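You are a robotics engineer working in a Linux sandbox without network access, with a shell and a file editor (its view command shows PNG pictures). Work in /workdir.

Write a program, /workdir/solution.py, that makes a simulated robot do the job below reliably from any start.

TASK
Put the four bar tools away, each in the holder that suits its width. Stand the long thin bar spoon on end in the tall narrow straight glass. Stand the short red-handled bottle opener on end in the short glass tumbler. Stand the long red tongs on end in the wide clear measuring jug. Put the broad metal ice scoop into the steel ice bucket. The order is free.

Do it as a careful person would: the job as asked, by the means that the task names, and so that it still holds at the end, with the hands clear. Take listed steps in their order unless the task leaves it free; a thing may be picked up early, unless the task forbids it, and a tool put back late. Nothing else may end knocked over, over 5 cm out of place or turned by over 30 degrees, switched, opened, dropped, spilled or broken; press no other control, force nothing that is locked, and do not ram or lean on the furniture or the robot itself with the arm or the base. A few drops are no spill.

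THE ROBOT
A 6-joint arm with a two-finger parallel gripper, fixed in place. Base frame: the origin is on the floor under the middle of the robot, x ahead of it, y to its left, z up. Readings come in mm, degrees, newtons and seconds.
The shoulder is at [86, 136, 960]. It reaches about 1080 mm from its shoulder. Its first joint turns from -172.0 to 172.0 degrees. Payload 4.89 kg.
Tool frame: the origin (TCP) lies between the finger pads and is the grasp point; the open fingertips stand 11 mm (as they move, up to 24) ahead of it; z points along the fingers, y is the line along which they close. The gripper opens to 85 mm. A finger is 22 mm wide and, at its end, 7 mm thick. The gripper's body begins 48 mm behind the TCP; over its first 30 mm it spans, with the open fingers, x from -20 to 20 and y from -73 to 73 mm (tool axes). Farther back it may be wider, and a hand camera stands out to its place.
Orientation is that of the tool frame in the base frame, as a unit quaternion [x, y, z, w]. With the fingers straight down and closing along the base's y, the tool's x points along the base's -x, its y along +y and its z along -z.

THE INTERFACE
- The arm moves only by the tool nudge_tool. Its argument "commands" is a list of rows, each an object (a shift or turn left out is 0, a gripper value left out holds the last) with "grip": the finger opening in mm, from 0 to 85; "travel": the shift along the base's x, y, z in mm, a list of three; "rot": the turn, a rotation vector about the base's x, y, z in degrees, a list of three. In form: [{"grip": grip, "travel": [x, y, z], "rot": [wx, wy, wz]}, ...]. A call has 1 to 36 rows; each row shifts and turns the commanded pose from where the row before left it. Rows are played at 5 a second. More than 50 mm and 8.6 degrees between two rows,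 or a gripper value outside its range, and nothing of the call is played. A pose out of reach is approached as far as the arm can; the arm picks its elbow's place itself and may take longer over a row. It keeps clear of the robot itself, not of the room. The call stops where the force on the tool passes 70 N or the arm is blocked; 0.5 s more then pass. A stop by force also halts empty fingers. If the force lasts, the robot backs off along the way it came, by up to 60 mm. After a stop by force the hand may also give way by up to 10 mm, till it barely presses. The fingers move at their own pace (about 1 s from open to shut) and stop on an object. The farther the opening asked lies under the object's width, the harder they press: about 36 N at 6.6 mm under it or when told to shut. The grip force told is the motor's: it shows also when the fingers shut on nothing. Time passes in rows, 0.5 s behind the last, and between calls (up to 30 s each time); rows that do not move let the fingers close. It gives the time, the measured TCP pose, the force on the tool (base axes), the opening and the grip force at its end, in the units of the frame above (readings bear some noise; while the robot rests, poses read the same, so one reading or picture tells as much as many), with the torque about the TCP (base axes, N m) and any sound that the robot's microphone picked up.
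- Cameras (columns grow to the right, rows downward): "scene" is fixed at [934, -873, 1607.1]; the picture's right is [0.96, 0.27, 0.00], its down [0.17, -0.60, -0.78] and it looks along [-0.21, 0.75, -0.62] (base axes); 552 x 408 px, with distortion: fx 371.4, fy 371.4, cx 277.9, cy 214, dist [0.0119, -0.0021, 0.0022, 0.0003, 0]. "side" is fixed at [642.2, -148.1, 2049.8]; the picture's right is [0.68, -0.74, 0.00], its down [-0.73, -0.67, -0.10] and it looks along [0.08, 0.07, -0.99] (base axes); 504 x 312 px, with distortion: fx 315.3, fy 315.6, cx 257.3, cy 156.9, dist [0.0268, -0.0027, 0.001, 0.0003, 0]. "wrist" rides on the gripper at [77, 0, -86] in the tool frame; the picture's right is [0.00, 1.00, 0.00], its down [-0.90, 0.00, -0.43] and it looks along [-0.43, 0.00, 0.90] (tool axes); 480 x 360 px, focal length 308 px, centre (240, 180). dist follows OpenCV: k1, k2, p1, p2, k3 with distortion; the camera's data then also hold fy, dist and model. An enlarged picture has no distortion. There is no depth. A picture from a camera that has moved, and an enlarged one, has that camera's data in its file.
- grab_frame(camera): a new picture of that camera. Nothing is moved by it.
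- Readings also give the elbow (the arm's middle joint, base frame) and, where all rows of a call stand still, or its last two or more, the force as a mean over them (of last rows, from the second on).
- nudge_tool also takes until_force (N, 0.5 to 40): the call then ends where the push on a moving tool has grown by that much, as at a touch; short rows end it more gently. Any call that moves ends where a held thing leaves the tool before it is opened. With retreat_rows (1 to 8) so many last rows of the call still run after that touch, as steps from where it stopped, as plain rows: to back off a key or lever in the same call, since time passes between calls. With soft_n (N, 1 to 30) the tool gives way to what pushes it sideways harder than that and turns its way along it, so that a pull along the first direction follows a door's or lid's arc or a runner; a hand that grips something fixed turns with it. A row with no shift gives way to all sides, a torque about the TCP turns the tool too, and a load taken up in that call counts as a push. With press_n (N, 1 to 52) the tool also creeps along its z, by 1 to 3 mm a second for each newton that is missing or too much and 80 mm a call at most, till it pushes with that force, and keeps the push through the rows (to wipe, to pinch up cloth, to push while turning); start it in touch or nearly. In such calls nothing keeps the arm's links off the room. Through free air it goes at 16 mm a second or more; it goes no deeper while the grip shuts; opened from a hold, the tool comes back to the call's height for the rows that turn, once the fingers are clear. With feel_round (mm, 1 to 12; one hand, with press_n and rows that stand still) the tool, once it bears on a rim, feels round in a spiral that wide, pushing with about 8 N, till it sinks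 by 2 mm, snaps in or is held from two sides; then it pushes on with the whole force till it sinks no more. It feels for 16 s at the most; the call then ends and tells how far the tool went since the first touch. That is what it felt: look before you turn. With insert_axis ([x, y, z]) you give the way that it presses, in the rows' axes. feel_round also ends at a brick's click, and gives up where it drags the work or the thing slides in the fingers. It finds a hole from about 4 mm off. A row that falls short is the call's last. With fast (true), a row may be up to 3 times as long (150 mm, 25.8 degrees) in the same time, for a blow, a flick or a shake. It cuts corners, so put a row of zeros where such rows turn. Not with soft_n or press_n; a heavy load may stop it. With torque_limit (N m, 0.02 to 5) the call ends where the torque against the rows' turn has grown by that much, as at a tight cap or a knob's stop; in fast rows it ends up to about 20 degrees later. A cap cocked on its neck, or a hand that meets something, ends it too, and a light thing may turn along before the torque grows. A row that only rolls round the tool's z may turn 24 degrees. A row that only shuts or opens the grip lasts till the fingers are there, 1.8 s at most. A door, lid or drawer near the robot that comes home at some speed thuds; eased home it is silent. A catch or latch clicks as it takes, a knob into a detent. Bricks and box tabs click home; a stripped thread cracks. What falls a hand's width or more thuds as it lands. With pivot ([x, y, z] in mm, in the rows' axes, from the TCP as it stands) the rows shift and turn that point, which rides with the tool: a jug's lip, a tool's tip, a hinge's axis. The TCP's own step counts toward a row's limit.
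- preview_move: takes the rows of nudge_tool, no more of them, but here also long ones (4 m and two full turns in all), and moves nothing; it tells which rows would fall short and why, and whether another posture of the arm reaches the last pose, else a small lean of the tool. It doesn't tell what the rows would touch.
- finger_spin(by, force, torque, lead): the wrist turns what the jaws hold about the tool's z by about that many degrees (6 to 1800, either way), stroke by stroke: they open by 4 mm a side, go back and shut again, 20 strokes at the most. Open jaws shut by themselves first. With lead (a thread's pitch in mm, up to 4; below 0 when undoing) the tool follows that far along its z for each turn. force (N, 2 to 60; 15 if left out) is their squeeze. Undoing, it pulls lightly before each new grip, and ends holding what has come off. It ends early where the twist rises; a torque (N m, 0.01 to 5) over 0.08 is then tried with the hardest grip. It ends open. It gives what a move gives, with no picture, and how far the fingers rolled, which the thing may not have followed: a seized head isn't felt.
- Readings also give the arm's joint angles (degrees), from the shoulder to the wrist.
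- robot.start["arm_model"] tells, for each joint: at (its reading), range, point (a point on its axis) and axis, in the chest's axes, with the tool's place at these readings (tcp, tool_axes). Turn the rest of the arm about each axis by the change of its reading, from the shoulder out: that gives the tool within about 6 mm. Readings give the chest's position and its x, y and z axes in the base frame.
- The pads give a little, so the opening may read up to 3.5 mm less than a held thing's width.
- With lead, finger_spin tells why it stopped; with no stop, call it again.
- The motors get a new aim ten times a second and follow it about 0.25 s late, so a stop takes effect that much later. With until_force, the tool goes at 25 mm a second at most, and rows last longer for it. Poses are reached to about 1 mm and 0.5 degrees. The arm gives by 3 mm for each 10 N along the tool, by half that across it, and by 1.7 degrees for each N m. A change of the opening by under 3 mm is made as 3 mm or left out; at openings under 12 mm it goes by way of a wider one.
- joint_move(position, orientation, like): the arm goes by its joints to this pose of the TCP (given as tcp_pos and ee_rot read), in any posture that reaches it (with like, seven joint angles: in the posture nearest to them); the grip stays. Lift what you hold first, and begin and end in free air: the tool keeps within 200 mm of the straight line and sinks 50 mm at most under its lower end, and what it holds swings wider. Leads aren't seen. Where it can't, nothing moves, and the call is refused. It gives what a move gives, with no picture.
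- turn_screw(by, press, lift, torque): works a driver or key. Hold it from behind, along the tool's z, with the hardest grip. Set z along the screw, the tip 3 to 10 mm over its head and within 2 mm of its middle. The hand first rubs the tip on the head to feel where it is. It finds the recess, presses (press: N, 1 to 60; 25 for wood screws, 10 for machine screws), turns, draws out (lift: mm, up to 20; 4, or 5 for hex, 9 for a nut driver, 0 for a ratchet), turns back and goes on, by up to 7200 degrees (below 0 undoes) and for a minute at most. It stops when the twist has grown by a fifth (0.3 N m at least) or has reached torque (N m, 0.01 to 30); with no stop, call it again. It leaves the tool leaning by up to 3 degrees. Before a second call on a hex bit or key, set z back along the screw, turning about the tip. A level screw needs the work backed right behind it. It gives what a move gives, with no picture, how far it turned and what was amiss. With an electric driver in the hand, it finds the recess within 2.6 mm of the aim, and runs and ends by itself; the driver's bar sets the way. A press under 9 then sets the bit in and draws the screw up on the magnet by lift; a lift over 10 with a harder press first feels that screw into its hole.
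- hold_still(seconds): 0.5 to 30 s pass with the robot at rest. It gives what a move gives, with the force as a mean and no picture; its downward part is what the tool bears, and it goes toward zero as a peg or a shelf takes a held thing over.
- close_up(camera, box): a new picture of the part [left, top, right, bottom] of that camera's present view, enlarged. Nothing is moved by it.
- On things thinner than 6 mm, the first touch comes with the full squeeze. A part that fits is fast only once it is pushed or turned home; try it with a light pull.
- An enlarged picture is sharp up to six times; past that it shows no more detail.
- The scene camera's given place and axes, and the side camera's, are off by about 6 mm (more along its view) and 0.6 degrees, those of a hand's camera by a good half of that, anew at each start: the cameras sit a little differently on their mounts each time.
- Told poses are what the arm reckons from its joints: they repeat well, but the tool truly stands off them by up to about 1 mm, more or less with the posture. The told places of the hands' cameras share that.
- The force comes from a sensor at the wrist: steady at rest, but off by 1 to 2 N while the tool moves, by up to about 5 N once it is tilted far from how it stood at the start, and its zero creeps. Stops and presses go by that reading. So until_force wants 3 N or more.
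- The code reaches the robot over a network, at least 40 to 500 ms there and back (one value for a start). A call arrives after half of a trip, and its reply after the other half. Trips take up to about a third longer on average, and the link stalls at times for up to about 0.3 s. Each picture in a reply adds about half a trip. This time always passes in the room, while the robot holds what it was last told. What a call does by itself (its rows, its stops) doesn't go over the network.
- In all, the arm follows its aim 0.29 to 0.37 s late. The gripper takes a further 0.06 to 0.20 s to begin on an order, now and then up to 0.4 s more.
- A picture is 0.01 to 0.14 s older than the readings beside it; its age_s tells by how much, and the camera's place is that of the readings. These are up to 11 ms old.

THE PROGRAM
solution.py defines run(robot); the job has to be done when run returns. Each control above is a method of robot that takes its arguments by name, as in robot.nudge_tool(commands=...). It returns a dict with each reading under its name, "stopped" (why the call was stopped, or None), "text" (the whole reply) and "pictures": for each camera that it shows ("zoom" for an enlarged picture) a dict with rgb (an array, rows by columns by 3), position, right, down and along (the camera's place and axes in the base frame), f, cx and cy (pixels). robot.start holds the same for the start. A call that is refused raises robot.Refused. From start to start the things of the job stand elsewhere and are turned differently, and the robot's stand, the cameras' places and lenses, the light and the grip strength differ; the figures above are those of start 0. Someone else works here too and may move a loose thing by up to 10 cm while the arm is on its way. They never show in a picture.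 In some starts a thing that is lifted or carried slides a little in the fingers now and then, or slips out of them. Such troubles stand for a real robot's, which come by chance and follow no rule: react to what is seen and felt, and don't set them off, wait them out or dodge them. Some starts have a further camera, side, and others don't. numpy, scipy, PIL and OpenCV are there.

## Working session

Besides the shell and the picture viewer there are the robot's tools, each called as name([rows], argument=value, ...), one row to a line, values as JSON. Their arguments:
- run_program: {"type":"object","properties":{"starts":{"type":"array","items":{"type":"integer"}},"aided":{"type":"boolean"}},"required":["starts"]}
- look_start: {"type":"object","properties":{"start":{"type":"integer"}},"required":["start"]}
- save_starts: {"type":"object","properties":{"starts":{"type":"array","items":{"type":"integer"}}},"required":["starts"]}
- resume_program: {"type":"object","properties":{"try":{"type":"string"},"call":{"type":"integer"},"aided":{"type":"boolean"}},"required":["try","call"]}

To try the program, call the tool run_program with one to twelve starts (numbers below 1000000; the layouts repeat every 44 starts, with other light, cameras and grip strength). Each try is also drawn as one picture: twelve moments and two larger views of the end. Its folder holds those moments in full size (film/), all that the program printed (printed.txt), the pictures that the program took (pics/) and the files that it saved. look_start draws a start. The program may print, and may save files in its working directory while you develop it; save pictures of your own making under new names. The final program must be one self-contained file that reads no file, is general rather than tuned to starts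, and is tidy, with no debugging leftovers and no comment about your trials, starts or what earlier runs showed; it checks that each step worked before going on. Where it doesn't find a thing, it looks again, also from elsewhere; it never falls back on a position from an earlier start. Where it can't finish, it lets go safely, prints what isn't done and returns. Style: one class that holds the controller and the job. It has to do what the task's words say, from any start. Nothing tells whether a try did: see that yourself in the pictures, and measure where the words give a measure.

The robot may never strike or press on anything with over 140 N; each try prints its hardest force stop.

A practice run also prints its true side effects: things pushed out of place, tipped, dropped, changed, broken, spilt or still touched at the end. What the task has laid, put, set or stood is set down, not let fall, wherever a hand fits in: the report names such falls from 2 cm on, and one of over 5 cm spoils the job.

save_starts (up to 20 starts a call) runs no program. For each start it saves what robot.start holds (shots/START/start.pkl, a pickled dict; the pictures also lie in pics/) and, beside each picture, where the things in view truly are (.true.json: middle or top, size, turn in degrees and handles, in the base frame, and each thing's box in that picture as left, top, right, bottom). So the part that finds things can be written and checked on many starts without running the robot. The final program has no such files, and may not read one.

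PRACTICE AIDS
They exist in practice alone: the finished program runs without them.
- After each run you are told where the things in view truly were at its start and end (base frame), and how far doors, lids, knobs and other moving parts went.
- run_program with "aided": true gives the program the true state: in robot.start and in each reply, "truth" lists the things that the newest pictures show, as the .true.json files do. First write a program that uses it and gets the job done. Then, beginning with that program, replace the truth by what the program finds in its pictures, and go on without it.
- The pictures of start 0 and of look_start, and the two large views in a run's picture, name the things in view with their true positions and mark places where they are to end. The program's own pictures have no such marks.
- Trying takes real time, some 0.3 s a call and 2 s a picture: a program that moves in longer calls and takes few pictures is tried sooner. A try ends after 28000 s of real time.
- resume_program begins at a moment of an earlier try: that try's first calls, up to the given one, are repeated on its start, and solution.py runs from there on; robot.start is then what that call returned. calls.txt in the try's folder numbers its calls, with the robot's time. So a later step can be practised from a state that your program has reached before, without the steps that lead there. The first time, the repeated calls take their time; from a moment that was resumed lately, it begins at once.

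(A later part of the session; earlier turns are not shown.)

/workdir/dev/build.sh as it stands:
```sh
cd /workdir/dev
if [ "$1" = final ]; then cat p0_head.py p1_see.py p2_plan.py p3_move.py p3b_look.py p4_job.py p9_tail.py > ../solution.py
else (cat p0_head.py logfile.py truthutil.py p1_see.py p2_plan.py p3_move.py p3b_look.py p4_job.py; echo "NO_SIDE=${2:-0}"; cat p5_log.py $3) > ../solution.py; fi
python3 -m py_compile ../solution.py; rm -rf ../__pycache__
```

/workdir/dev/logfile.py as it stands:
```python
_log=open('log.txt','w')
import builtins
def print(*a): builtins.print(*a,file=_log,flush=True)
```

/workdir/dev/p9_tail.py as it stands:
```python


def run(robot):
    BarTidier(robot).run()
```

run_program(starts=[12,7,0], aided=true)

```text
start 12: the program crashed; ended at 4 s after 3 calls; force stops 0; side effects: none; picture: runs/010_start12/film.png
truly, at the start (base frame, mm): bar spoon middle [681.0, -370.0, 854.0], turned 132.0 degrees; tall glass middle [1013.0, -422.0, 925.0], turned 94.0 degrees; bottle opener middle [529.0, -187.0, 862.0], turned 173.0 degrees; tumbler middle [959.0, -293.0, 896.0], turned -144.0 degrees; tongs middle [600.0, -38.0, 865.0], turned 141.0 degrees; measuring jug middle [846.0, -34.0, 922.0], turned -17.0 degrees; ice scoop middle [572.0, 321.0, 871.0], turned -120.0 degrees; ice bucket middle [968.0, 317.0, 945.0], turned 10.0 degrees
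truly, at the end (base frame, mm): bar spoon middle [681.0, -370.0, 854.0], turned 132.0 degrees; tall glass middle [1013.0, -422.0, 925.0], turned 94.0 degrees; bottle opener middle [529.0, -187.0, 862.0], turned 173.0 degrees; tumbler middle [959.0, -293.0, 896.0], turned -144.0 degrees; tongs middle [600.0, -38.0, 865.0], turned 141.0 degrees; measuring jug middle [846.0, -34.0, 922.0], turned -17.0 degrees; ice scoop middle [572.0, 321.0, 871.0], turned -120.0 degrees; ice bucket middle [968.0, 317.0, 945.0], turned 10.0 degrees
Traceback (most recent call last):
  File "solution.py", line 1242, in run
    Logged(robot).run()
    ~~~~~~~~~~~~~~~~~^^
  File "solution.py", line 1161, in run
    self.survey()
    ~~~~~~~~~~~^^
  File "solution.py", line 1222, in survey
    try: BarTidier.survey(self)
         ~~~~~~~~~~~~~~~~^^^^^^
  File "solution.py", line 1020, in survey
    views = self.sweep()
  File "solution.py", line 971, in sweep
    views[camera] = [self.look(camera, np.c_[x, y, 0 * x + COUNTER + 50, 0 * x + 50])]
                     ~~~~~~~~~^^^^^^^^^^^^^^^^^^^^^^^^^^^^^^^^^^^^^^^^^^^^^^^^^^^^^^^
  File "solution.py", line 940, in look
    box = View(self.robot.start["pictures"][camera], correction).box(around)
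  File "solution.py", line 325, in box
    u, v, z = self.project(spheres[:, :3])
              ~~~~~~~~~~~~^^^^^^^^^^^^^^^^
  File "solution.py", line 311, in project
    return *self.pixels(x, y, z), z
            ~~~~~~~~~~~^^^^^^^^^
  File "solution.py", line 301, in pixels
    if self.distortion:
       ^^^^^^^^^^^^^^^
ValueError: The truth value of an array with more than one element is ambiguous. Use a.any() or a.all()

start 7: the program crashed; ended at 4 s after 3 calls; force stops 0; side effects: none; picture: runs/010_start7/film.png
truly, at the start (base frame, mm): bar spoon middle [532.0, -462.0, 854.0], turned 0.0 degrees; tall glass middle [966.0, -377.0, 925.0], turned -114.0 degrees; bottle opener middle [531.0, -317.0, 862.0], turned -66.0 degrees; tumbler middle [716.0, -364.0, 896.0], turned -92.0 degrees; tongs middle [523.0, -134.0, 863.0], turned -20.0 degrees; measuring jug middle [902.0, -181.0, 922.0], turned -55.0 degrees; ice scoop middle [563.0, 230.0, 871.0], turned -36.0 degrees; ice bucket middle [931.0, 240.0, 945.0], turned 121.0 degrees
truly, at the end (base frame, mm): bar spoon middle [532.0, -462.0, 854.0], turned 0.0 degrees; tall glass middle [966.0, -377.0, 925.0], turned -114.0 degrees; bottle opener middle [531.0, -317.0, 862.0], turned -66.0 degrees; tumbler middle [716.0, -364.0, 896.0], turned -92.0 degrees; tongs middle [523.0, -134.0, 863.0], turned -20.0 degrees; measuring jug middle [902.0, -181.0, 922.0], turned -55.0 degrees; ice scoop middle [563.0, 230.0, 871.0], turned -36.0 degrees; ice bucket middle [931.0, 240.0, 945.0], turned 121.0 degrees
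Traceback (most recent call last):
  File "solution.py", line 1242, in run
    Logged(robot).run()
    ~~~~~~~~~~~~~~~~~^^
  File "solution.py", line 1161, in run
    self.survey()
    ~~~~~~~~~~~^^
  File "solution.py", line 1222, in survey
    try: BarTidier.survey(self)
         ~~~~~~~~~~~~~~~~^^^^^^
  File "solution.py", line 1020, in survey
    views = self.sweep()
  File "solution.py", line 971, in sweep
    views[camera] = [self.look(camera, np.c_[x, y, 0 * x + COUNTER + 50, 0 * x + 50])]
                     ~~~~~~~~~^^^^^^^^^^^^^^^^^^^^^^^^^^^^^^^^^^^^^^^^^^^^^^^^^^^^^^^
  File "solution.py", line 940, in look
    box = View(self.robot.start["pictures"][camera], correction).box(around)
  File "solution.py", line 325, in box
    u, v, z = self.project(spheres[:, :3])
              ~~~~~~~~~~~~^^^^^^^^^^^^^^^^
  File "solution.py", line 311, in project
    return *self.pixels(x, y, z), z
            ~~~~~~~~~~~^^^^^^^^^
  File "solution.py", line 301, in pixels
    if self.distortion:
       ^^^^^^^^^^^^^^^
ValueError: The truth value of an array with more than one element is ambiguous. Use a.any() or a.all()

start 0: the program crashed; ended at 4 s after 3 calls; force stops 0; side effects: none; picture: runs/010_start0/film.png
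truly, at the start (base frame, mm): bar spoon middle [718.0, -370.0, 854.0], turned 78.0 degrees; tall glass middle [980.0, -430.0, 925.0], turned -20.0 degrees; bottle opener middle [520.0, -283.0, 862.0], turned 47.0 degrees; tumbler middle [886.0, -269.0, 896.0], turned 133.0 degrees; tongs middle [555.0, -99.0, 865.0], turned 149.0 degrees; measuring jug middle [865.0, -110.0, 922.0], turned 0.0 degrees; ice scoop middle [648.0, 184.0, 871.0], turned 98.0 degrees; ice bucket middle [905.0, 80.0, 945.0], turned -87.0 degrees
truly, at the end (base frame, mm): bar spoon middle [718.0, -370.0, 854.0], turned 78.0 degrees; tall glass middle [980.0, -430.0, 925.0], turned -20.0 degrees; bottle opener middle [520.0, -283.0, 862.0], turned 47.0 degrees; tumbler middle [886.0, -269.0, 896.0], turned 133.0 degrees; tongs middle [555.0, -99.0, 865.0], turned 149.0 degrees; measuring jug middle [865.0, -110.0, 922.0], turned 0.0 degrees; ice scoop middle [648.0, 184.0, 871.0], turned 98.0 degrees; ice bucket middle [905.0, 80.0, 945.0], turned -87.0 degrees
Traceback (most recent call last):
  File "solution.py", line 1242, in run
    Logged(robot).run()
    ~~~~~~~~~~~~~~~~~^^
  File "solution.py", line 1161, in run
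    self.survey()
    ~~~~~~~~~~~^^
  File "solution.py", line 1222, in survey
    try: BarTidier.survey(self)
         ~~~~~~~~~~~~~~~~^^^^^^
  File "solution.py", line 1020, in survey
    views = self.sweep()
  File "solution.py", line 971, in sweep
    views[camera] = [self.look(camera, np.c_[x, y, 0 * x + COUNTER + 50, 0 * x + 50])]
                     ~~~~~~~~~^^^^^^^^^^^^^^^^^^^^^^^^^^^^^^^^^^^^^^^^^^^^^^^^^^^^^^^
  File "solution.py", line 940, in look
    box = View(self.robot.start["pictures"][camera], correction).box(around)
  File "solution.py", line 325, in box
    u, v, z = self.project(spheres[:, :3])
              ~~~~~~~~~~~~^^^^^^^^^^^^^^^^
  File "solution.py", line 311, in project
    return *self.pixels(x, y, z), z
            ~~~~~~~~~~~^^^^^^^^^
  File "solution.py", line 301, in pixels
    if self.distortion:
       ^^^^^^^^^^^^^^^
ValueError: The truth value of an array with more than one element is ambiguous. Use a.any() or a.all()
```

```bash
cd /workdir/dev; sed -i 's/if self.distortion:/if self.distortion is not None:/' p1_see.py; sh build.sh dev; rm -rf ../runs/010_*
```

```text
(no output)
```

run_program(starts=[12], aided=true)

```text
start 12: the program ran to its end; ended at 311 s after 167 calls; force stops 0; side effects: none; picture: runs/011_start12/film.png
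truly, at the start (base frame, mm): bar spoon middle [681.0, -370.0, 854.0], turned 132.0 degrees; tall glass middle [1013.0, -422.0, 925.0], turned 94.0 degrees; bottle opener middle [529.0, -187.0, 862.0], turned 173.0 degrees; tumbler middle [959.0, -293.0, 896.0], turned -144.0 degrees; tongs middle [600.0, -38.0, 865.0], turned 141.0 degrees; measuring jug middle [846.0, -34.0, 922.0], turned -17.0 degrees; ice scoop middle [572.0, 321.0, 871.0], turned -120.0 degrees; ice bucket middle [968.0, 317.0, 945.0], turned 10.0 degrees
truly, at the end (base frame, mm): bar spoon middle [987.0, -421.0, 1000.0], turned -5.0 degrees; tall glass middle [1013.0, -422.0, 925.0], turned 94.0 degrees; bottle opener middle [947.0, -296.0, 921.0], turned 3.0 degrees; tumbler middle [959.0, -293.0, 896.0], turned -144.0 degrees; tongs middle [793.0, -18.0, 987.0], turned -31.0 degrees; measuring jug middle [846.0, -34.0, 922.0], turned -17.0 degrees; ice scoop middle [931.0, 306.0, 952.0], turned -169.0 degrees; ice bucket middle [967.0, 317.0, 945.0], turned 10.0 degrees; ice bucket handle middle [978.0, 254.0, 1017.0], turned to 93.0 degrees (shut 93.0, open -93.0); gantry gin push bar middle [1173.0, 340.0, 1019.0], slid to -0.0 (shut 0.0, open 12.0); gantry whisky push bar middle [1173.0, 185.0, 1019.0], slid to -0.0 (shut 0.0, open 12.0); gantry curacao push bar middle [1174.0, 30.0, 1019.0], slid to -0.0 (shut 0.0, open 12.0)
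truly, parts that move: ice bucket handle turns from 93 (shut) to -93 (open) degrees: 93 at the start, 93 to 93 on the way, 93 at the end; lime cordial pump slides from 0 (shut) to 18 (open) mm: -0 at the start, -0 to -0 on the way, -0 at the end; sugar syrup pump slides from 0 (shut) to 18 (open) mm: -0 at the start, -0 to -0 on the way, -0 at the end; gantry curacao push bar slides from 0 (shut) to 12 (open) mm: -0 at the start, -0 to -0 on the way, -0 at the end; gantry gin push bar slides from 0 (shut) to 12 (open) mm: -0 at the start, -0 to -0 on the way, -0 at the end; gantry whisky push bar slides from 0 (shut) to 12 (open) mm: -0 at the start, -0 to -0 on the way, -0 at the end
```

```bash
cd /workdir/runs; d=$(ls -d 0*_start12 | tail -1); grep -vE '^  [0-9]' $d/log.txt
```

```text
# 38 survey None glass:2 mbler:0 g jug:1 ucket:1 pener:1 scoop:1 tongs:3 spoon:2 | find(glass) 0.40 find(mbler) 0.42 find(g jug) 0.50 find(ucket) 0.37 find(pener) 0.60 find(scoop) 0.44 find(tongs) 0.66 find(spoon) 0.52 find(glass) 0.43 find(mbler) 0.47 find(g jug) 0.53 find(ucket) 0.40 find(tongs) 0.68 find_tumbled(tongs) 0.69 find(scoop) 0.46 find_tumbled(scoop) 0.47 find(pener) 0.64 find_tumbled(pener) 0.64 find(spoon) 0.54 find_tumbled(spoon) 0.55
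# 74 pre pener shift 2 err 3 | find_again(pener) 0.60
# 83 landed pener shift 0 err 3 | find_again(pener) 0.57
== bottle opener u 119.0 a 30.0 U w 23.0
# 92 held pener tip shift [-2.  0. 15.] holder 0 true c [73. -1.  2.] h [104.  -0.  -0.] | find_again(mbler) 0.47 find_held(pener) 0.42
# 95 held pener tip shift [ 0. -0.  0.] holder 0 true c [73. -1.  2.] h [104.  -1.  -0.] | find_again(mbler) 0.48 find_held(pener) 0.47
# 104 held pener tip shift [-1.  0.  0.] holder 0 true c [73. -1.  2.] h [104.  -0.  -1.] | find_again(mbler) 0.45 find_held(pener) 0.39
  MOVED bottle opener [  3.  -2. -10.] to [947.0, -296.0, 921.0] yaw -14.0->3.0 tilt 118
# 110 after pener True | find_leaning(pener) 0.49
# 120 pre scoop shift 2 err 2 | find_again(scoop) 0.43
# 130 landed scoop shift 1 err 2 | find_again(scoop) 0.42
== ice scoop u 193.0 a 42.0 U w 22.1
# 140 held scoop tip shift [-3.  0.  3.] holder 0 true c [107.  -3.  -4.] h [172.  -0.  -2.] | find_again(ucket) 0.34 find_held(scoop) 0.21
# 154 held scoop tip shift [0. 0. 0.] holder 0 true c [106.  -3.  -4.] h [172.  -0.  -1.] | find_again(ucket) 0.35 find_held(scoop) 0.10
  MOVED ice scoop [-28.  -8. -10.] to [931.0, 306.0, 952.0] yaw 175.0->-169.0 tilt 111
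# 165 after scoop True | find_leaning(scoop) 0.15 find_leaning(scoop) 0.29
# 172 pre tongs shift 3 err 3 | find_again(tongs) 0.63
# 183 landed tongs shift 1 err 3 | find_again(tongs) 0.61
  MOVED tongs [10. 14.  0.] to [610.0, -24.0, 865.0] yaw 141.0->134.0 tilt 0
== tongs u 193.0 a 20.0 U w 13.4
# 194 held tongs tip shift [-10.   0.  25.] holder 0 true c [136.   2.   1.] h [170.  13.  -0.] | find_again(g jug) 0.40 find_held(tongs) 0.52
# 197 held tongs tip shift [ 0. -0. -1.] holder 0 true c [136.   2.   0.] h [170.  13.   1.] | find_again(g jug) 0.39 find_held(tongs) 0.53
# 208 held tongs tip shift [ 0.  0. -0.] holder 0 true c [136.   2.   0.] h [169.  12.   0.] | find_again(g jug) 0.38 find_held(tongs) 0.49
  MOVED tongs [-14.  -4.  -3.] to [793.0, -18.0, 987.0] yaw 1.0->-31.0 tilt 108
# 214 after tongs True | find_leaning(tongs) 0.52
# 221 pre spoon shift 2 err 3 | find_again(spoon) 0.47
# 230 landed spoon shift 1 err 3 | find_again(spoon) 0.40
== bar spoon u 224.0 a -0.0 U w 3.8
# 239 held spoon tip shift [-0. -0. 31.] holder 0 true c [146.  -0.   2.] h [189.  -1.   1.] | find_again(glass) 0.48 find_held(spoon) 0.36
# 241 held spoon tip shift [-0.  0. -1.] holder 0 true c [146.  -0.   2.] h [190.  -0.   2.] | find_again(glass) 0.48 find_held(spoon) 0.39
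# 253 held spoon tip shift [ 0.  0. -1.] holder 0 true c [146.  -0.   2.] h [189.  -0.   2.] | find_again(glass) 0.50 find_held(spoon) 0.34
  MOVED bar spoon [-9.  3. -8.] to [987.0, -421.0, 1000.0] yaw -3.0->-5.0 tilt 112
# 258 after spoon True | find_leaning(spoon) 0.33
# 310 survey None glass:2 mbler:1 g jug:1 ucket:1 pener:in scoop:in tongs:in spoon:in | find_again(glass) 0.38 find_again(mbler) 0.46 find_again(g jug) 0.42 find_again(ucket) 0.37 find_leaning(pener) 0.57 find_leaning(scoop) 0.22 find_leaning(scoop) 0.28 find_leaning(tongs) 0.47 find_leaning(spoon) 0.44
```

run_program(starts=[7,0,5,8,14,16,17,19,20,21,22,25], aided=true)

```text
start 7: the program ran to its end; ended at 660 s after 302 calls; force stops 0; side effects: tumbler was pushed out of place; picture: runs/012_start7/film.png
truly, at the start (base frame, mm): bar spoon middle [532.0, -462.0, 854.0], turned 0.0 degrees; tall glass middle [966.0, -377.0, 925.0], turned -114.0 degrees; bottle opener middle [531.0, -317.0, 862.0], turned -66.0 degrees; tumbler middle [716.0, -364.0, 896.0], turned -92.0 degrees; tongs middle [523.0, -134.0, 863.0], turned -20.0 degrees; measuring jug middle [902.0, -181.0, 922.0], turned -55.0 degrees; ice scoop middle [563.0, 230.0, 871.0], turned -36.0 degrees; ice bucket middle [931.0, 240.0, 945.0], turned 121.0 degrees
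truly, at the end (base frame, mm): bar spoon middle [940.0, -377.0, 1000.0], turned -4.0 degrees; tall glass middle [966.0, -377.0, 925.0], turned -114.0 degrees; bottle opener middle [767.0, -287.0, 920.0], turned 10.0 degrees; tumbler middle [779.0, -285.0, 896.0], turned -119.0 degrees; tongs middle [852.0, -159.0, 986.0], turned -23.0 degrees; measuring jug middle [902.0, -181.0, 922.0], turned -55.0 degrees; ice scoop middle [907.0, 233.0, 946.0], turned 177.0 degrees; ice bucket middle [930.0, 240.0, 945.0], turned 121.0 degrees; ice bucket handle middle [986.0, 271.0, 1017.0], turned to 93.0 degrees (shut 93.0, open -93.0); gantry gin push bar middle [1123.0, 290.0, 1019.0], slid to -0.0 (shut 0.0, open 12.0); gantry whisky push bar middle [1123.0, 135.0, 1019.0], slid to -0.0 (shut 0.0, open 12.0); gantry curacao push bar middle [1124.0, -20.0, 1019.0], slid to -0.0 (shut 0.0, open 12.0)
truly, parts that move: ice bucket handle turns from 93 (shut) to -93 (open) degrees: 93 at the start, 93 to 93 on the way, 93 at the end; gantry gin push bar slides from 0 (shut) to 12 (open) mm: -0 at the start, -0 to -0 on the way, -0 at the end; gantry whisky push bar slides from 0 (shut) to 12 (open) mm: -0 at the start, -0 to -0 on the way, -0 at the end; gantry curacao push bar slides from 0 (shut) to 12 (open) mm: -0 at the start, -0 to -0 on the way, -0 at the end; bar power switch turns from 0 (shut) to 90 (open) degrees: 90 at the start, 90 to 90 on the way, 90 at the end; sugar syrup pump slides from 0 (shut) to 18 (open) mm: -0 at the start, -0 to -0 on the way, -0 at the end; lime cordial pump slides from 0 (shut) to 18 (open) mm: -0 at the start, -0 to -0 on the way, -0 at the end

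start 0: the program did not end by itself; ended at 39 s after 31 calls; force stops 0; side effects: none; picture: runs/012_start0/film.png
truly, at the start (base frame, mm): bar spoon middle [718.0, -370.0, 854.0], turned 78.0 degrees; tall glass middle [980.0, -430.0, 925.0], turned -20.0 degrees; bottle opener middle [520.0, -283.0, 862.0], turned 47.0 degrees; tumbler middle [886.0, -269.0, 896.0], turned 133.0 degrees; tongs middle [555.0, -99.0, 865.0], turned 149.0 degrees; measuring jug middle [865.0, -110.0, 922.0], turned 0.0 degrees; ice scoop middle [648.0, 184.0, 871.0], turned 98.0 degrees; ice bucket middle [905.0, 80.0, 945.0], turned -87.0 degrees
truly, at the end (base frame, mm): bar spoon middle [718.0, -370.0, 854.0], turned 78.0 degrees; tall glass middle [980.0, -430.0, 925.0], turned -20.0 degrees; bottle opener middle [520.0, -283.0, 862.0], turned 47.0 degrees; tumbler middle [886.0, -269.0, 896.0], turned 133.0 degrees; tongs middle [555.0, -99.0, 865.0], turned 149.0 degrees; measuring jug middle [865.0, -110.0, 922.0], turned 0.0 degrees; ice scoop middle [648.0, 184.0, 871.0], turned 98.0 degrees; ice bucket middle [905.0, 80.0, 945.0], turned -87.0 degrees
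truly, parts that move: ice bucket handle turns from 93 (shut) to -93 (open) degrees: 93 at the start, 93 to 93 on the way, 93 at the end

start 5: the program did not end by itself; ended at 45 s after 31 calls; force stops 0; side effects: none; picture: runs/012_start5/film.png
truly, at the start (base frame, mm): bar spoon middle [508.0, -473.0, 854.0], turned -143.0 degrees; tall glass middle [728.0, -493.0, 925.0], turned 59.0 degrees; bottle opener middle [484.0, -252.0, 862.0], turned 132.0 degrees; tumbler middle [897.0, -441.0, 896.0], turned -19.0 degrees; tongs middle [721.0, -252.0, 865.0], turned -179.0 degrees; measuring jug middle [742.0, -115.0, 922.0], turned 8.0 degrees; ice scoop middle [527.0, 32.0, 871.0], turned 111.0 degrees; ice bucket middle [944.0, 104.0, 945.0], turned -142.0 degrees
truly, at the end (base frame, mm): bar spoon middle [508.0, -473.0, 854.0], turned -143.0 degrees; tall glass middle [728.0, -493.0, 925.0], turned 59.0 degrees; bottle opener middle [484.0, -252.0, 862.0], turned 132.0 degrees; tumbler middle [897.0, -441.0, 896.0], turned -19.0 degrees; tongs middle [721.0, -252.0, 865.0], turned -179.0 degrees; measuring jug middle [742.0, -115.0, 922.0], turned 8.0 degrees; ice scoop middle [527.0, 32.0, 871.0], turned 111.0 degrees; ice bucket middle [944.0, 104.0, 945.0], turned -142.0 degrees
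truly, parts that move: ice bucket handle turns from 93 (shut) to -93 (open) degrees: 93 at the start, 93 to 93 on the way, 93 at the end

start 8: the program ran to its end; ended at 1467 s after 656 calls; force stops 0; side effects: none; picture: runs/012_start8/film.png
truly, at the start (base frame, mm): bar spoon middle [629.0, -361.0, 854.0], turned -62.0 degrees; tall glass middle [899.0, -349.0, 925.0], turned 141.0 degrees; bottle opener middle [677.0, -63.0, 862.0], turned -6.0 degrees; tumbler middle [1024.0, -341.0, 896.0], turned -124.0 degrees; tongs middle [572.0, -136.0, 865.0], turned 179.0 degrees; measuring jug middle [1025.0, -121.0, 922.0], turned 6.0 degrees; ice scoop middle [526.0, 205.0, 871.0], turned 113.0 degrees; ice bucket middle [815.0, 374.0, 945.0], turned -41.0 degrees
truly, at the end (base frame, mm): bar spoon middle [872.0, -343.0, 1007.0], turned -9.0 degrees; tall glass middle [899.0, -349.0, 925.0], turned 141.0 degrees; bottle opener middle [1015.0, -332.0, 921.0], turned -54.0 degrees; tumbler middle [1024.0, -341.0, 896.0], turned -124.0 degrees; tongs middle [967.0, -138.0, 985.0], turned -3.0 degrees; measuring jug middle [1025.0, -121.0, 922.0], turned 6.0 degrees; ice scoop middle [803.0, 340.0, 952.0], turned -119.0 degrees; ice bucket middle [815.0, 373.0, 945.0], turned -41.0 degrees; ice bucket handle middle [772.0, 326.0, 1017.0], turned to 93.0 degrees (shut 93.0, open -93.0); gantry gin push bar middle [1173.0, 340.0, 1019.0], slid to -0.0 (shut 0.0, open 12.0); gantry whisky push bar middle [1173.0, 185.0, 1019.0], slid to -0.0 (shut 0.0, open 12.0)
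truly, parts that move: ice bucket handle turns from 93 (shut) to -93 (open) degrees: 93 at the start, 93 to 93 on the way, 93 at the end; bar power switch turns from 0 (shut) to 90 (open) degrees: 90 at the start, 90 to 90 on the way, 90 at the end; lime cordial pump slides from 0 (shut) to 18 (open) mm: -0 at the start, -0 to -0 on the way, -0 at the end; sugar syrup pump slides from 0 (shut) to 18 (open) mm: -0 at the start, -0 to -0 on the way, -0 at the end; gantry curacao push bar slides from 0 (shut) to 12 (open) mm: -0 at the start, -0 to -0 on the way, -0 at the end; gantry gin push bar slides from 0 (shut) to 12 (open) mm: -0 at the start, -0 to -0 on the way, -0 at the end; gantry whisky push bar slides from 0 (shut) to 12 (open) mm: -0 at the start, -0 to -0 on the way, -0 at the end

start 14: the program ran to its end; ended at 482 s after 211 calls; force stops 0; side effects: none; picture: runs/012_start14/film.png
truly, at the start (base frame, mm): bar spoon middle [814.0, -437.0, 854.0], turned 56.0 degrees; tall glass middle [1032.0, -393.0, 925.0], turned 136.0 degrees; bottle opener middle [862.0, -167.0, 862.0], turned -111.0 degrees; tumbler middle [991.0, -251.0, 896.0], turned -98.0 degrees; tongs middle [778.0, -3.0, 865.0], turned -1.0 degrees; measuring jug middle [1097.0, -37.0, 922.0], turned -80.0 degrees; ice scoop middle [687.0, 208.0, 871.0], turned -121.0 degrees; ice bucket middle [995.0, 374.0, 945.0], turned 96.0 degrees
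truly, at the end (base frame, mm): bar spoon middle [1005.0, -394.0, 1000.0], turned -1.0 degrees; tall glass middle [1032.0, -393.0, 925.0], turned 136.0 degrees; bottle opener middle [999.0, -254.0, 923.0], turned 158.0 degrees; tumbler middle [991.0, -251.0, 896.0], turned -98.0 degrees; tongs middle [1069.0, -58.0, 987.0], turned 25.0 degrees; measuring jug middle [1098.0, -38.0, 922.0], turned -80.0 degrees; ice scoop middle [967.0, 349.0, 952.0], turned -141.0 degrees; ice bucket middle [995.0, 374.0, 945.0], turned 96.0 degrees; ice bucket handle middle [1058.0, 379.0, 1017.0], turned to 93.0 degrees (shut 93.0, open -93.0); gantry gin push bar middle [1173.0, 340.0, 1019.0], slid to -0.0 (shut 0.0, open 12.0); gantry whisky push bar middle [1173.0, 185.0, 1019.0], slid to -0.0 (shut 0.0, open 12.0); gantry curacao push bar middle [1174.0, 30.0, 1019.0], slid to -0.0 (shut 0.0, open 12.0)
truly, parts that move: sugar syrup pump slides from 0 (shut) to 18 (open) mm: -0 at the start, -0 to -0 on the way, -0 at the end; gantry curacao push bar slides from 0 (shut) to 12 (open) mm: -0 at the start, -0 to -0 on the way, -0 at the end; lime cordial pump slides from 0 (shut) to 18 (open) mm: -0 at the start, -0 to -0 on the way, -0 at the end; gantry whisky push bar slides from 0 (shut) to 12 (open) mm: -0 at the start, -0 to -0 on the way, -0 at the end; ice bucket handle turns from 93 (shut) to -93 (open) degrees: 93 at the start, 93 to 93 on the way, 93 at the end; gantry gin push bar slides from 0 (shut) to 12 (open) mm: -0 at the start, -0 to -0 on the way, -0 at the end; bar power switch turns from 0 (shut) to 90 (open) degrees: 90 at the start, 90 to 90 on the way, 90 at the end

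start 16: the program ran to its end; ended at 393 s after 201 calls; force stops 0; side effects: none; picture: runs/012_start16/film.png
truly, at the start (base frame, mm): bar spoon middle [511.0, -521.0, 854.0], turned 124.0 degrees; tall glass middle [820.0, -604.0, 925.0], turned -90.0 degrees; bottle opener middle [715.0, -435.0, 862.0], turned 3.0 degrees; tumbler middle [975.0, -460.0, 896.0], turned -42.0 degrees; tongs middle [526.0, -229.0, 865.0], turned -157.0 degrees; measuring jug middle [871.0, -265.0, 922.0], turned 130.0 degrees; ice scoop middle [658.0, -28.0, 871.0], turned 63.0 degrees; ice bucket middle [892.0, 42.0, 945.0], turned 122.0 degrees
truly, at the end (base frame, mm): bar spoon middle [843.0, -614.0, 1000.0], turned 157.0 degrees; tall glass middle [820.0, -604.0, 925.0], turned -90.0 degrees; bottle opener middle [963.0, -462.0, 920.0], turned 12.0 degrees; tumbler middle [975.0, -460.0, 896.0], turned -42.0 degrees; tongs middle [837.0, -276.0, 987.0], turned -29.0 degrees; measuring jug middle [870.0, -265.0, 922.0], turned 130.0 degrees; ice scoop middle [911.0, 86.0, 962.0], turned 74.0 degrees; ice bucket middle [892.0, 42.0, 945.0], turned 122.0 degrees
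truly, parts that move: ice bucket handle turns from 93 (shut) to -93 (open) degrees: 93 at the start, 93 to 93 on the way, 93 at the end; bar power switch turns from 0 (shut) to 90 (open) degrees: 90 at the start, 90 to 90 on the way, 90 at the end; lime cordial pump slides from 0 (shut) to 18 (open) mm: -0 at the start, -0 to -0 on the way, -0 at the end; sugar syrup pump slides from 0 (shut) to 18 (open) mm: -0 at the start, -0 to -0 on the way, -0 at the end; gantry curacao push bar slides from 0 (shut) to 12 (open) mm: -0 at the start, -0 to -0 on the way, -0 at the end; gantry whisky push bar slides from 0 (shut) to 12 (open) mm: -0 at the start, -0 to -0 on the way, -0 at the end; gantry gin push bar slides from 0 (shut) to 12 (open) mm: -0 at the start, -0 to -0 on the way, -0 at the end

start 17: the program did not end by itself; ended at 46 s after 31 calls; force stops 0; side effects: none; picture: runs/012_start17/film.png
truly, at the start (base frame, mm): bar spoon middle [451.0, -349.0, 854.0], turned 65.0 degrees; tall glass middle [666.0, -394.0, 925.0], turned 101.0 degrees; bottle opener middle [458.0, 21.0, 862.0], turned -78.0 degrees; tumbler middle [876.0, -203.0, 896.0], turned 85.0 degrees; tongs middle [570.0, 102.0, 865.0], turned 96.0 degrees; measuring jug middle [830.0, 7.0, 922.0], turned -109.0 degrees; ice scoop middle [549.0, 391.0, 871.0], turned -34.0 degrees; ice bucket middle [942.0, 335.0, 945.0], turned 178.0 degrees
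truly, at the end (base frame, mm): bar spoon middle [451.0, -349.0, 854.0], turned 65.0 degrees; tall glass middle [666.0, -394.0, 925.0], turned 101.0 degrees; bottle opener middle [458.0, 21.0, 862.0], turned -78.0 degrees; tumbler middle [876.0, -203.0, 896.0], turned 85.0 degrees; tongs middle [570.0, 102.0, 865.0], turned 96.0 degrees; measuring jug middle [830.0, 7.0, 922.0], turned -109.0 degrees; ice scoop middle [549.0, 391.0, 871.0], turned -34.0 degrees; ice bucket middle [942.0, 335.0, 945.0], turned 178.0 degrees
truly, parts that move: ice bucket handle turns from 93 (shut) to -93 (open) degrees: 93 at the start, 93 to 93 on the way, 93 at the end

start 19: the program ran to its end; ended at 456 s after 199 calls; force stops 0; side effects: none; picture: runs/012_start19/film.png
truly, at the start (base frame, mm): bar spoon middle [601.0, -178.0, 854.0], turned -160.0 degrees; tall glass middle [640.0, -329.0, 925.0], turned -114.0 degrees; bottle opener middle [542.0, 7.0, 862.0], turned -84.0 degrees; tumbler middle [679.0, -43.0, 896.0], turned 89.0 degrees; tongs middle [585.0, 132.0, 865.0], turned 0.0 degrees; measuring jug middle [842.0, 132.0, 922.0], turned -10.0 degrees; ice scoop middle [522.0, 296.0, 871.0], turned 125.0 degrees; ice bucket middle [958.0, 369.0, 945.0], turned 15.0 degrees
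truly, at the end (base frame, mm): bar spoon middle [628.0, -353.0, 999.0], turned 61.0 degrees; tall glass middle [640.0, -329.0, 925.0], turned -114.0 degrees; bottle opener middle [676.0, -51.0, 923.0], turned 67.0 degrees; tumbler middle [679.0, -43.0, 896.0], turned 89.0 degrees; tongs middle [849.0, 173.0, 987.0], turned -92.0 degrees; measuring jug middle [843.0, 132.0, 922.0], turned -10.0 degrees; ice scoop middle [927.0, 363.0, 949.0], turned -172.0 degrees; ice bucket middle [957.0, 369.0, 945.0], turned 15.0 degrees; ice bucket handle middle [973.0, 307.0, 1017.0], turned to 93.0 degrees (shut 93.0, open -93.0); gantry gin push bar middle [1123.0, 290.0, 1019.0], slid to -0.0 (shut 0.0, open 12.0); gantry whisky push bar middle [1123.0, 135.0, 1019.0], slid to -0.0 (shut 0.0, open 12.0)
truly, parts that move: ice bucket handle turns from 93 (shut) to -93 (open) degrees: 93 at the start, 93 to 93 on the way, 93 at the end; gantry curacao push bar slides from 0 (shut) to 12 (open) mm: -0 at the start, -0 to -0 on the way, -0 at the end; gantry whisky push bar slides from 0 (shut) to 12 (open) mm: -0 at the start, -0 to -0 on the way, -0 at the end; gantry gin push bar slides from 0 (shut) to 12 (open) mm: -0 at the start, -0 to -0 on the way, -0 at the end; sugar syrup pump slides from 0 (shut) to 18 (open) mm: -0 at the start, -0 to -0 on the way, -0 at the end; bar power switch turns from 0 (shut) to 90 (open) degrees: 90 at the start, 90 to 90 on the way, 90 at the end

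start 20: the program ran to its end; ended at 427 s after 210 calls; force stops 0; side effects: none; picture: runs/012_start20/film.png
truly, at the start (base frame, mm): bar spoon middle [637.0, -190.0, 854.0], turned -173.0 degrees; tall glass middle [945.0, -70.0, 925.0], turned -140.0 degrees; bottle opener middle [738.0, -95.0, 862.0], turned -19.0 degrees; tumbler middle [660.0, -320.0, 896.0], turned 72.0 degrees; tongs middle [537.0, 111.0, 865.0], turned -12.0 degrees; measuring jug middle [882.0, 88.0, 922.0], turned 163.0 degrees; ice scoop middle [535.0, 263.0, 871.0], turned -27.0 degrees; ice bucket middle [881.0, 337.0, 945.0], turned -154.0 degrees
truly, at the end (base frame, mm): bar spoon middle [919.0, -73.0, 1000.0], turned 1.0 degrees; tall glass middle [945.0, -70.0, 925.0], turned -140.0 degrees; bottle opener middle [658.0, -328.0, 923.0], turned 69.0 degrees; tumbler middle [660.0, -320.0, 896.0], turned 72.0 degrees; tongs middle [872.0, 49.0, 989.0], turned 55.0 degrees; measuring jug middle [882.0, 88.0, 922.0], turned 163.0 degrees; ice scoop middle [850.0, 322.0, 952.0], turned -151.0 degrees; ice bucket middle [881.0, 337.0, 945.0], turned -154.0 degrees; ice bucket handle middle [854.0, 394.0, 1017.0], turned to 93.0 degrees (shut 93.0, open -93.0); gantry whisky push bar middle [1123.0, 235.0, 1019.0], slid to -0.0 (shut 0.0, open 12.0); gantry gin push bar middle [1123.0, 390.0, 1019.0], slid to -0.0 (shut 0.0, open 12.0); gantry curacao push bar middle [1124.0, 80.0, 1019.0], slid to -0.0 (shut 0.0, open 12.0)
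truly, parts that move: ice bucket handle turns from 93 (shut) to -93 (open) degrees: 93 at the start, 93 to 93 on the way, 93 at the end; lime cordial pump slides from 0 (shut) to 18 (open) mm: -0 at the start, -0 to -0 on the way, -0 at the end; sugar syrup pump slides from 0 (shut) to 18 (open) mm: -0 at the start, -0 to -0 on the way, -0 at the end; gantry curacao push bar slides from 0 (shut) to 12 (open) mm: -0 at the start, -0 to -0 on the way, -0 at the end; gantry whisky push bar slides from 0 (shut) to 12 (open) mm: -0 at the start, -0 to -0 on the way, -0 at the end; gantry gin push bar slides from 0 (shut) to 12 (open) mm: -0 at the start, -0 to -0 on the way, -0 at the end

start 21: the program ran to its end; ended at 1543 s after 700 calls; force stops 0; side effects: none; picture: runs/012_start21/film.png
truly, at the start (base frame, mm): bar spoon middle [539.0, -358.0, 854.0], turned 31.0 degrees; tall glass middle [1022.0, -401.0, 925.0], turned 100.0 degrees; bottle opener middle [685.0, -110.0, 862.0], turned 132.0 degrees; tumbler middle [866.0, -449.0, 896.0], turned 62.0 degrees; tongs middle [635.0, 139.0, 865.0], turned -131.0 degrees; measuring jug middle [937.0, 21.0, 922.0], turned 160.0 degrees; ice scoop middle [534.0, 349.0, 871.0], turned 26.0 degrees; ice bucket middle [844.0, 419.0, 945.0], turned 99.0 degrees
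truly, at the end (base frame, mm): bar spoon middle [999.0, -388.0, 999.0], turned -29.0 degrees; tall glass middle [1022.0, -401.0, 925.0], turned 100.0 degrees; bottle opener middle [873.0, -444.0, 923.0], turned -141.0 degrees; tumbler middle [866.0, -449.0, 896.0], turned 62.0 degrees; tongs middle [912.0, 29.0, 986.0], turned -33.0 degrees; measuring jug middle [937.0, 21.0, 922.0], turned 160.0 degrees; ice scoop middle [713.0, -27.0, 871.0], turned 86.0 degrees; ice bucket middle [844.0, 419.0, 945.0], turned 99.0 degrees
truly, parts that move: ice bucket handle turns from 93 (shut) to -93 (open) degrees: 93 at the start, 93 to 93 on the way, 93 at the end; sugar syrup pump slides from 0 (shut) to 18 (open) mm: -0 at the start, -0 to -0 on the way, -0 at the end; gantry curacao push bar slides from 0 (shut) to 12 (open) mm: -0 at the start, -0 to -0 on the way, -0 at the end; lime cordial pump slides from 0 (shut) to 18 (open) mm: -0 at the start, -0 to -0 on the way, -0 at the end; gantry whisky push bar slides from 0 (shut) to 12 (open) mm: -0 at the start, -0 to -0 on the way, -0 at the end; gantry gin push bar slides from 0 (shut) to 12 (open) mm: -0 at the start, -0 to -0 on the way, -0 at the end; bar power switch turns from 0 (shut) to 90 (open) degrees: 90 at the start, 90 to 90 on the way, 90 at the end

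start 22: the program did not end by itself; ended at 45 s after 31 calls; force stops 0; side effects: none; picture: runs/012_start22/film.png
truly, at the start (base frame, mm): bar spoon middle [506.0, -402.0, 853.0], turned -147.0 degrees; tall glass middle [897.0, -399.0, 925.0], turned -12.0 degrees; bottle opener middle [509.0, -191.0, 862.0], turned -174.0 degrees; tumbler middle [710.0, -136.0, 896.0], turned 60.0 degrees; tongs middle [618.0, 68.0, 865.0], turned 42.0 degrees; measuring jug middle [902.0, -103.0, 922.0], turned -100.0 degrees; ice scoop middle [469.0, 401.0, 871.0], turned 65.0 degrees; ice bucket middle [709.0, 312.0, 945.0], turned -12.0 degrees
truly, at the end (base frame, mm): bar spoon middle [506.0, -402.0, 853.0], turned -147.0 degrees; tall glass middle [897.0, -399.0, 925.0], turned -12.0 degrees; bottle opener middle [509.0, -191.0, 862.0], turned -174.0 degrees; tumbler middle [710.0, -136.0, 896.0], turned 60.0 degrees; tongs middle [618.0, 68.0, 865.0], turned 42.0 degrees; measuring jug middle [902.0, -103.0, 922.0], turned -100.0 degrees; ice scoop middle [469.0, 401.0, 871.0], turned 65.0 degrees; ice bucket middle [709.0, 312.0, 945.0], turned -12.0 degrees
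truly, parts that move: ice bucket handle turns from 93 (shut) to -93 (open) degrees: 93 at the start, 93 to 93 on the way, 93 at the end

start 25: the program did not end by itself; ended at 48 s after 31 calls; force stops 0; side effects: none; picture: runs/012_start25/film.png
truly, at the start (base frame, mm): bar spoon middle [629.0, -317.0, 854.0], turned -125.0 degrees; tall glass middle [942.0, -123.0, 925.0], turned 40.0 degrees; bottle opener middle [477.0, 22.0, 862.0], turned 156.0 degrees; tumbler middle [709.0, -23.0, 896.0], turned 171.0 degrees; tongs middle [535.0, 172.0, 865.0], turned 0.0 degrees; measuring jug middle [960.0, 146.0, 922.0], turned -56.0 degrees; ice scoop middle [519.0, 431.0, 871.0], turned -5.0 degrees; ice bucket middle [981.0, 440.0, 945.0], turned -136.0 degrees
truly, at the end (base frame, mm): bar spoon middle [629.0, -317.0, 854.0], turned -125.0 degrees; tall glass middle [942.0, -123.0, 925.0], turned 40.0 degrees; bottle opener middle [477.0, 22.0, 862.0], turned 156.0 degrees; tumbler middle [709.0, -23.0, 896.0], turned 171.0 degrees; tongs middle [535.0, 172.0, 865.0], turned 0.0 degrees; measuring jug middle [960.0, 146.0, 922.0], turned -56.0 degrees; ice scoop middle [519.0, 431.0, 871.0], turned -5.0 degrees; ice bucket middle [981.0, 440.0, 945.0], turned -136.0 degrees
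truly, parts that move: sugar syrup pump slides from 0 (shut) to 18 (open) mm: -0 at the start, -0 to -0 on the way, -0 at the end
```

```bash
cd /workdir/runs; cat > ../dev/sum.sh <<'E'
for d in "$@"; do echo "## $d: $(grep -E '^# .* survey' $d/log.txt | head -1 | cut -d'|' -f1 | cut -d' ' -f5-) ... $(grep -E '^# .* survey' $d/log.txt | tail -1 | cut -d'|' -f1 | grep -oE ':in' | wc -l) in, t=$(grep -E '^# ' $d/log.txt | tail -1 | cut -d' ' -f2)"; grep -E 'Setback|Not done' $d/log.txt | tr '\n' ' ' | cut -c1-600; echo; done | grep -v '^$'
E
sh ../dev/sum.sh 012*
```

```text
## 012_start0:  ... 0 in, t=
## 012_start14: glass:6 mbler:1 g jug:5 ucket:4 pener:4 scoop:3 tongs:5 spoon:4  ... 4 in, t=481
Setback: the bottle opener is not where it was seen. 
## 012_start16: glass:1 mbler:1 g jug:1 ucket:1 pener:2 scoop:3 tongs:3 spoon:2  ... 4 in, t=392
Setback: the fingers met something over the bar spoon. 
## 012_start17:  ... 0 in, t=
## 012_start19: glass:3 mbler:2 g jug:3 ucket:3 pener:1 scoop:16 tongs:1 spoon:2  ... 4 in, t=455
Setback: the ice scoop is not where it was seen. 
## 012_start20: glass:2 mbler:1 g jug:2 ucket:3 pener:3 scoop:4 tongs:3 spoon:3  ... 4 in, t=427
Setback: the fingers met something over the ice scoop. Setback: the bar spoon is not seen in the tall glass. 
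## 012_start21: glass:1 mbler:1 g jug:1 ucket:1 pener:3 scoop:2 tongs:3 spoon:2  ... 3 in, t=1543
Setback: the ice scoop slipped out of the fingers. Setback: the ice scoop is not where it was seen. Setback: the ice scoop is not where it was seen. Setback: the ice scoop is not where it was seen. Setback: the ice scoop is not where it was seen. Setback: the ice scoop is not where it was seen. Setback: the ice scoop is not where it was seen. Setback: the ice scoop is not where it was seen. Setback: the ice scoop is not where it was seen. Setback: the ice scoop is not where it was seen. Setback: the ice scoop is not where it was seen. Setback: the ice scoop is not where it was seen. Setback: t
## 012_start22:  ... 0 in, t=
## 012_start25:  ... 0 in, t=
## 012_start5:  ... 0 in, t=
## 012_start7: glass:3 mbler:3 g jug:3 ucket:3 pener:4 scoop:4 tongs:2 spoon:2  ... 4 in, t=660
Setback: the bar spoon is not where it was seen. Setback: the bar spoon slipped out of the fingers. Setback: the bar spoon cannot be lined up with the tall glass. 
## 012_start8: glass:2 mbler:2 g jug:2 ucket:2 pener:3 scoop:3 tongs:4 spoon:2  ... 3 in, t=1466
Setback: the bar spoon is not where it was seen. Setback: the bar spoon is not where it was seen. Setback: there is no room to take the bar spoon. Setback: the fingers missed the bar spoon. Setback: the bar spoon is not where it was seen. Setback: there is no room to take the bar spoon. Setback: the bar spoon is not where it was seen. Setback: the fingers missed the bar spoon. Setback: the fingers missed the bar spoon. Setback: there is no room to take the bar spoon. Setback: the fingers missed the bar spoon. Setback: there is no room to take the bar spoon. Setback: the bar spoon is not where 
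```

```bash
cd /workdir/runs; cat 012_start0/printed.txt | tail -3; echo ---7; grep -n -vE '^  [0-9]' 012_start7/log.txt | cut -c1-230 | sed -n '/spoon shift/,$p' | head -40; free -m
```

```text
---7
65:# 175 pre spoon shift 7 err 5 | find_again(spoon) 0.39
66:  MOVED bar spoon [26. 69.  0.] to [558.0, -393.0, 854.0] yaw 0.0->-3.0 tilt 5
69:# 186 landed spoon shift 78 err 4 | find_again(spoon) 0.42
70:Setback: the bar spoon is not where it was seen.
88:# 253 survey None glass:3 mbler:3 g jug:3 ucket:4 pener:4 scoop:in tongs:in spoon:4 | find_again(glass) 0.43 find_again(mbler) 0.55 find_again(g jug) 0.36 find_again(ucket) 0.35 find_leaning(scoop) 0.18 find_leaning(scoop) 0.37
91:# 280 pre spoon shift 3 err 3 | find_again(spoon) 0.38
94:# 290 landed spoon shift 5 err 3 | find_again(spoon) 0.34
97:Setback: the bar spoon slipped out of the fingers.
115:# 358 survey None glass:3 mbler:3 g jug:3 ucket:3 pener:4 scoop:in tongs:in spoon:5 | find_again(glass) 0.43 find_again(mbler) 0.54 find_again(g jug) 0.39 find_again(ucket) 0.37 find_leaning(scoop) 0.20 find_leaning(scoop) 0.3
118:# 381 pre spoon shift 4 err 3 | find_again(spoon) 0.37
121:# 391 landed spoon shift 3 err 4 | find_again(spoon) 0.36
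124:== bar spoon u 241.0 a 0.0 U w 4.0
125:  MOVED tumbler [63. 79.  0.] to [779.0, -285.0, 896.0] yaw -92.0->-119.0 tilt 0
127:# 405 held spoon tip shift [-3.  0. 37.] holder 0 true c [142.  -0.  -2.] h [186.  -0.  -1.] | find_again(glass) 0.53 find_held(spoon) 0.27
129:# 407 held spoon tip shift [ -29.   -0. -204.] holder 0 true c [207.  -1. -59.] h [234.  -1. -24.] | find_again(glass) 0.51 find_held(spoon) 0.20
130:Setback: the bar spoon cannot be lined up with the tall glass.
152:# 486 survey None glass:3 mbler:3 g jug:3 ucket:3 pener:4 scoop:in tongs:in spoon:3 | find_again(glass) 0.44 find_again(mbler) 0.53 find_again(g jug) 0.40 find_again(ucket) 0.38 find_leaning(scoop) 0.20 find_leaning(scoop) 0.3
156:# 514 pre pener shift 8 err 6 | find_again(pener) 0.52
160:# 525 landed pener shift 3 err 7 | find_again(pener) 0.47
163:== bottle opener u 122.0 a 30.0 U w 23.1
165:# 536 held pener tip shift [2. 0. 2.] holder 0 true c [73.  1. -0.] h [104.  -1.  -2.] | find_again(mbler) 0.49 find_held(pener) 0.31
169:# 547 held pener tip shift [-0.  0.  1.] holder 0 true c [73.  1. -0.] h [104.   0.  -1.] | find_again(mbler) 0.46 find_held(pener) 0.32
170:  MOVED bottle opener [  4.  -1. -10.] to [767.0, -287.0, 920.0] yaw 7.0->10.0 tilt 119
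173:# 553 after pener True | find_leaning(pener) 0.46
176:# 560 pre spoon shift 4 err 3 | find_again(spoon) 0.41
179:# 571 landed spoon shift 4 err 6 | find_again(spoon) 0.32
182:== bar spoon u 237.0 a -0.0 U w 4.0
184:# 582 held spoon tip shift [ 0.  0. -2.] holder 0 true c [144.  -1.  -3.] h [188.  -1.  -3.] | find_again(glass) 0.50 find_held(spoon) 0.20
188:# 594 held spoon tip shift [2. 0. 0.] holder 0 true c [148.  -1.  -3.] h [191.  -0.  -4.] | find_again(glass) 0.49 find_held(spoon) 0.28
189:  MOVED bar spoon [-11.   3.  -8.] to [940.0, -377.0, 1000.0] yaw -3.0->-4.0 tilt 112
192:# 601 after spoon True | find_leaning(spoon) 0.42
209:# 660 survey None glass:3 mbler:3 g jug:3 ucket:3 pener:in scoop:in tongs:in spoon:in | find_again(glass) 0.43 find_again(mbler) 0.48 find_again(g jug) 0.40 find_again(ucket) 0.37 find_leaning(pener) 0.50 find_leaning(scoop) 0
               total        used        free      shared  buff/cache   available
Mem:            3984         365        3459          13         385        3618
Swap:              0           0           0
```

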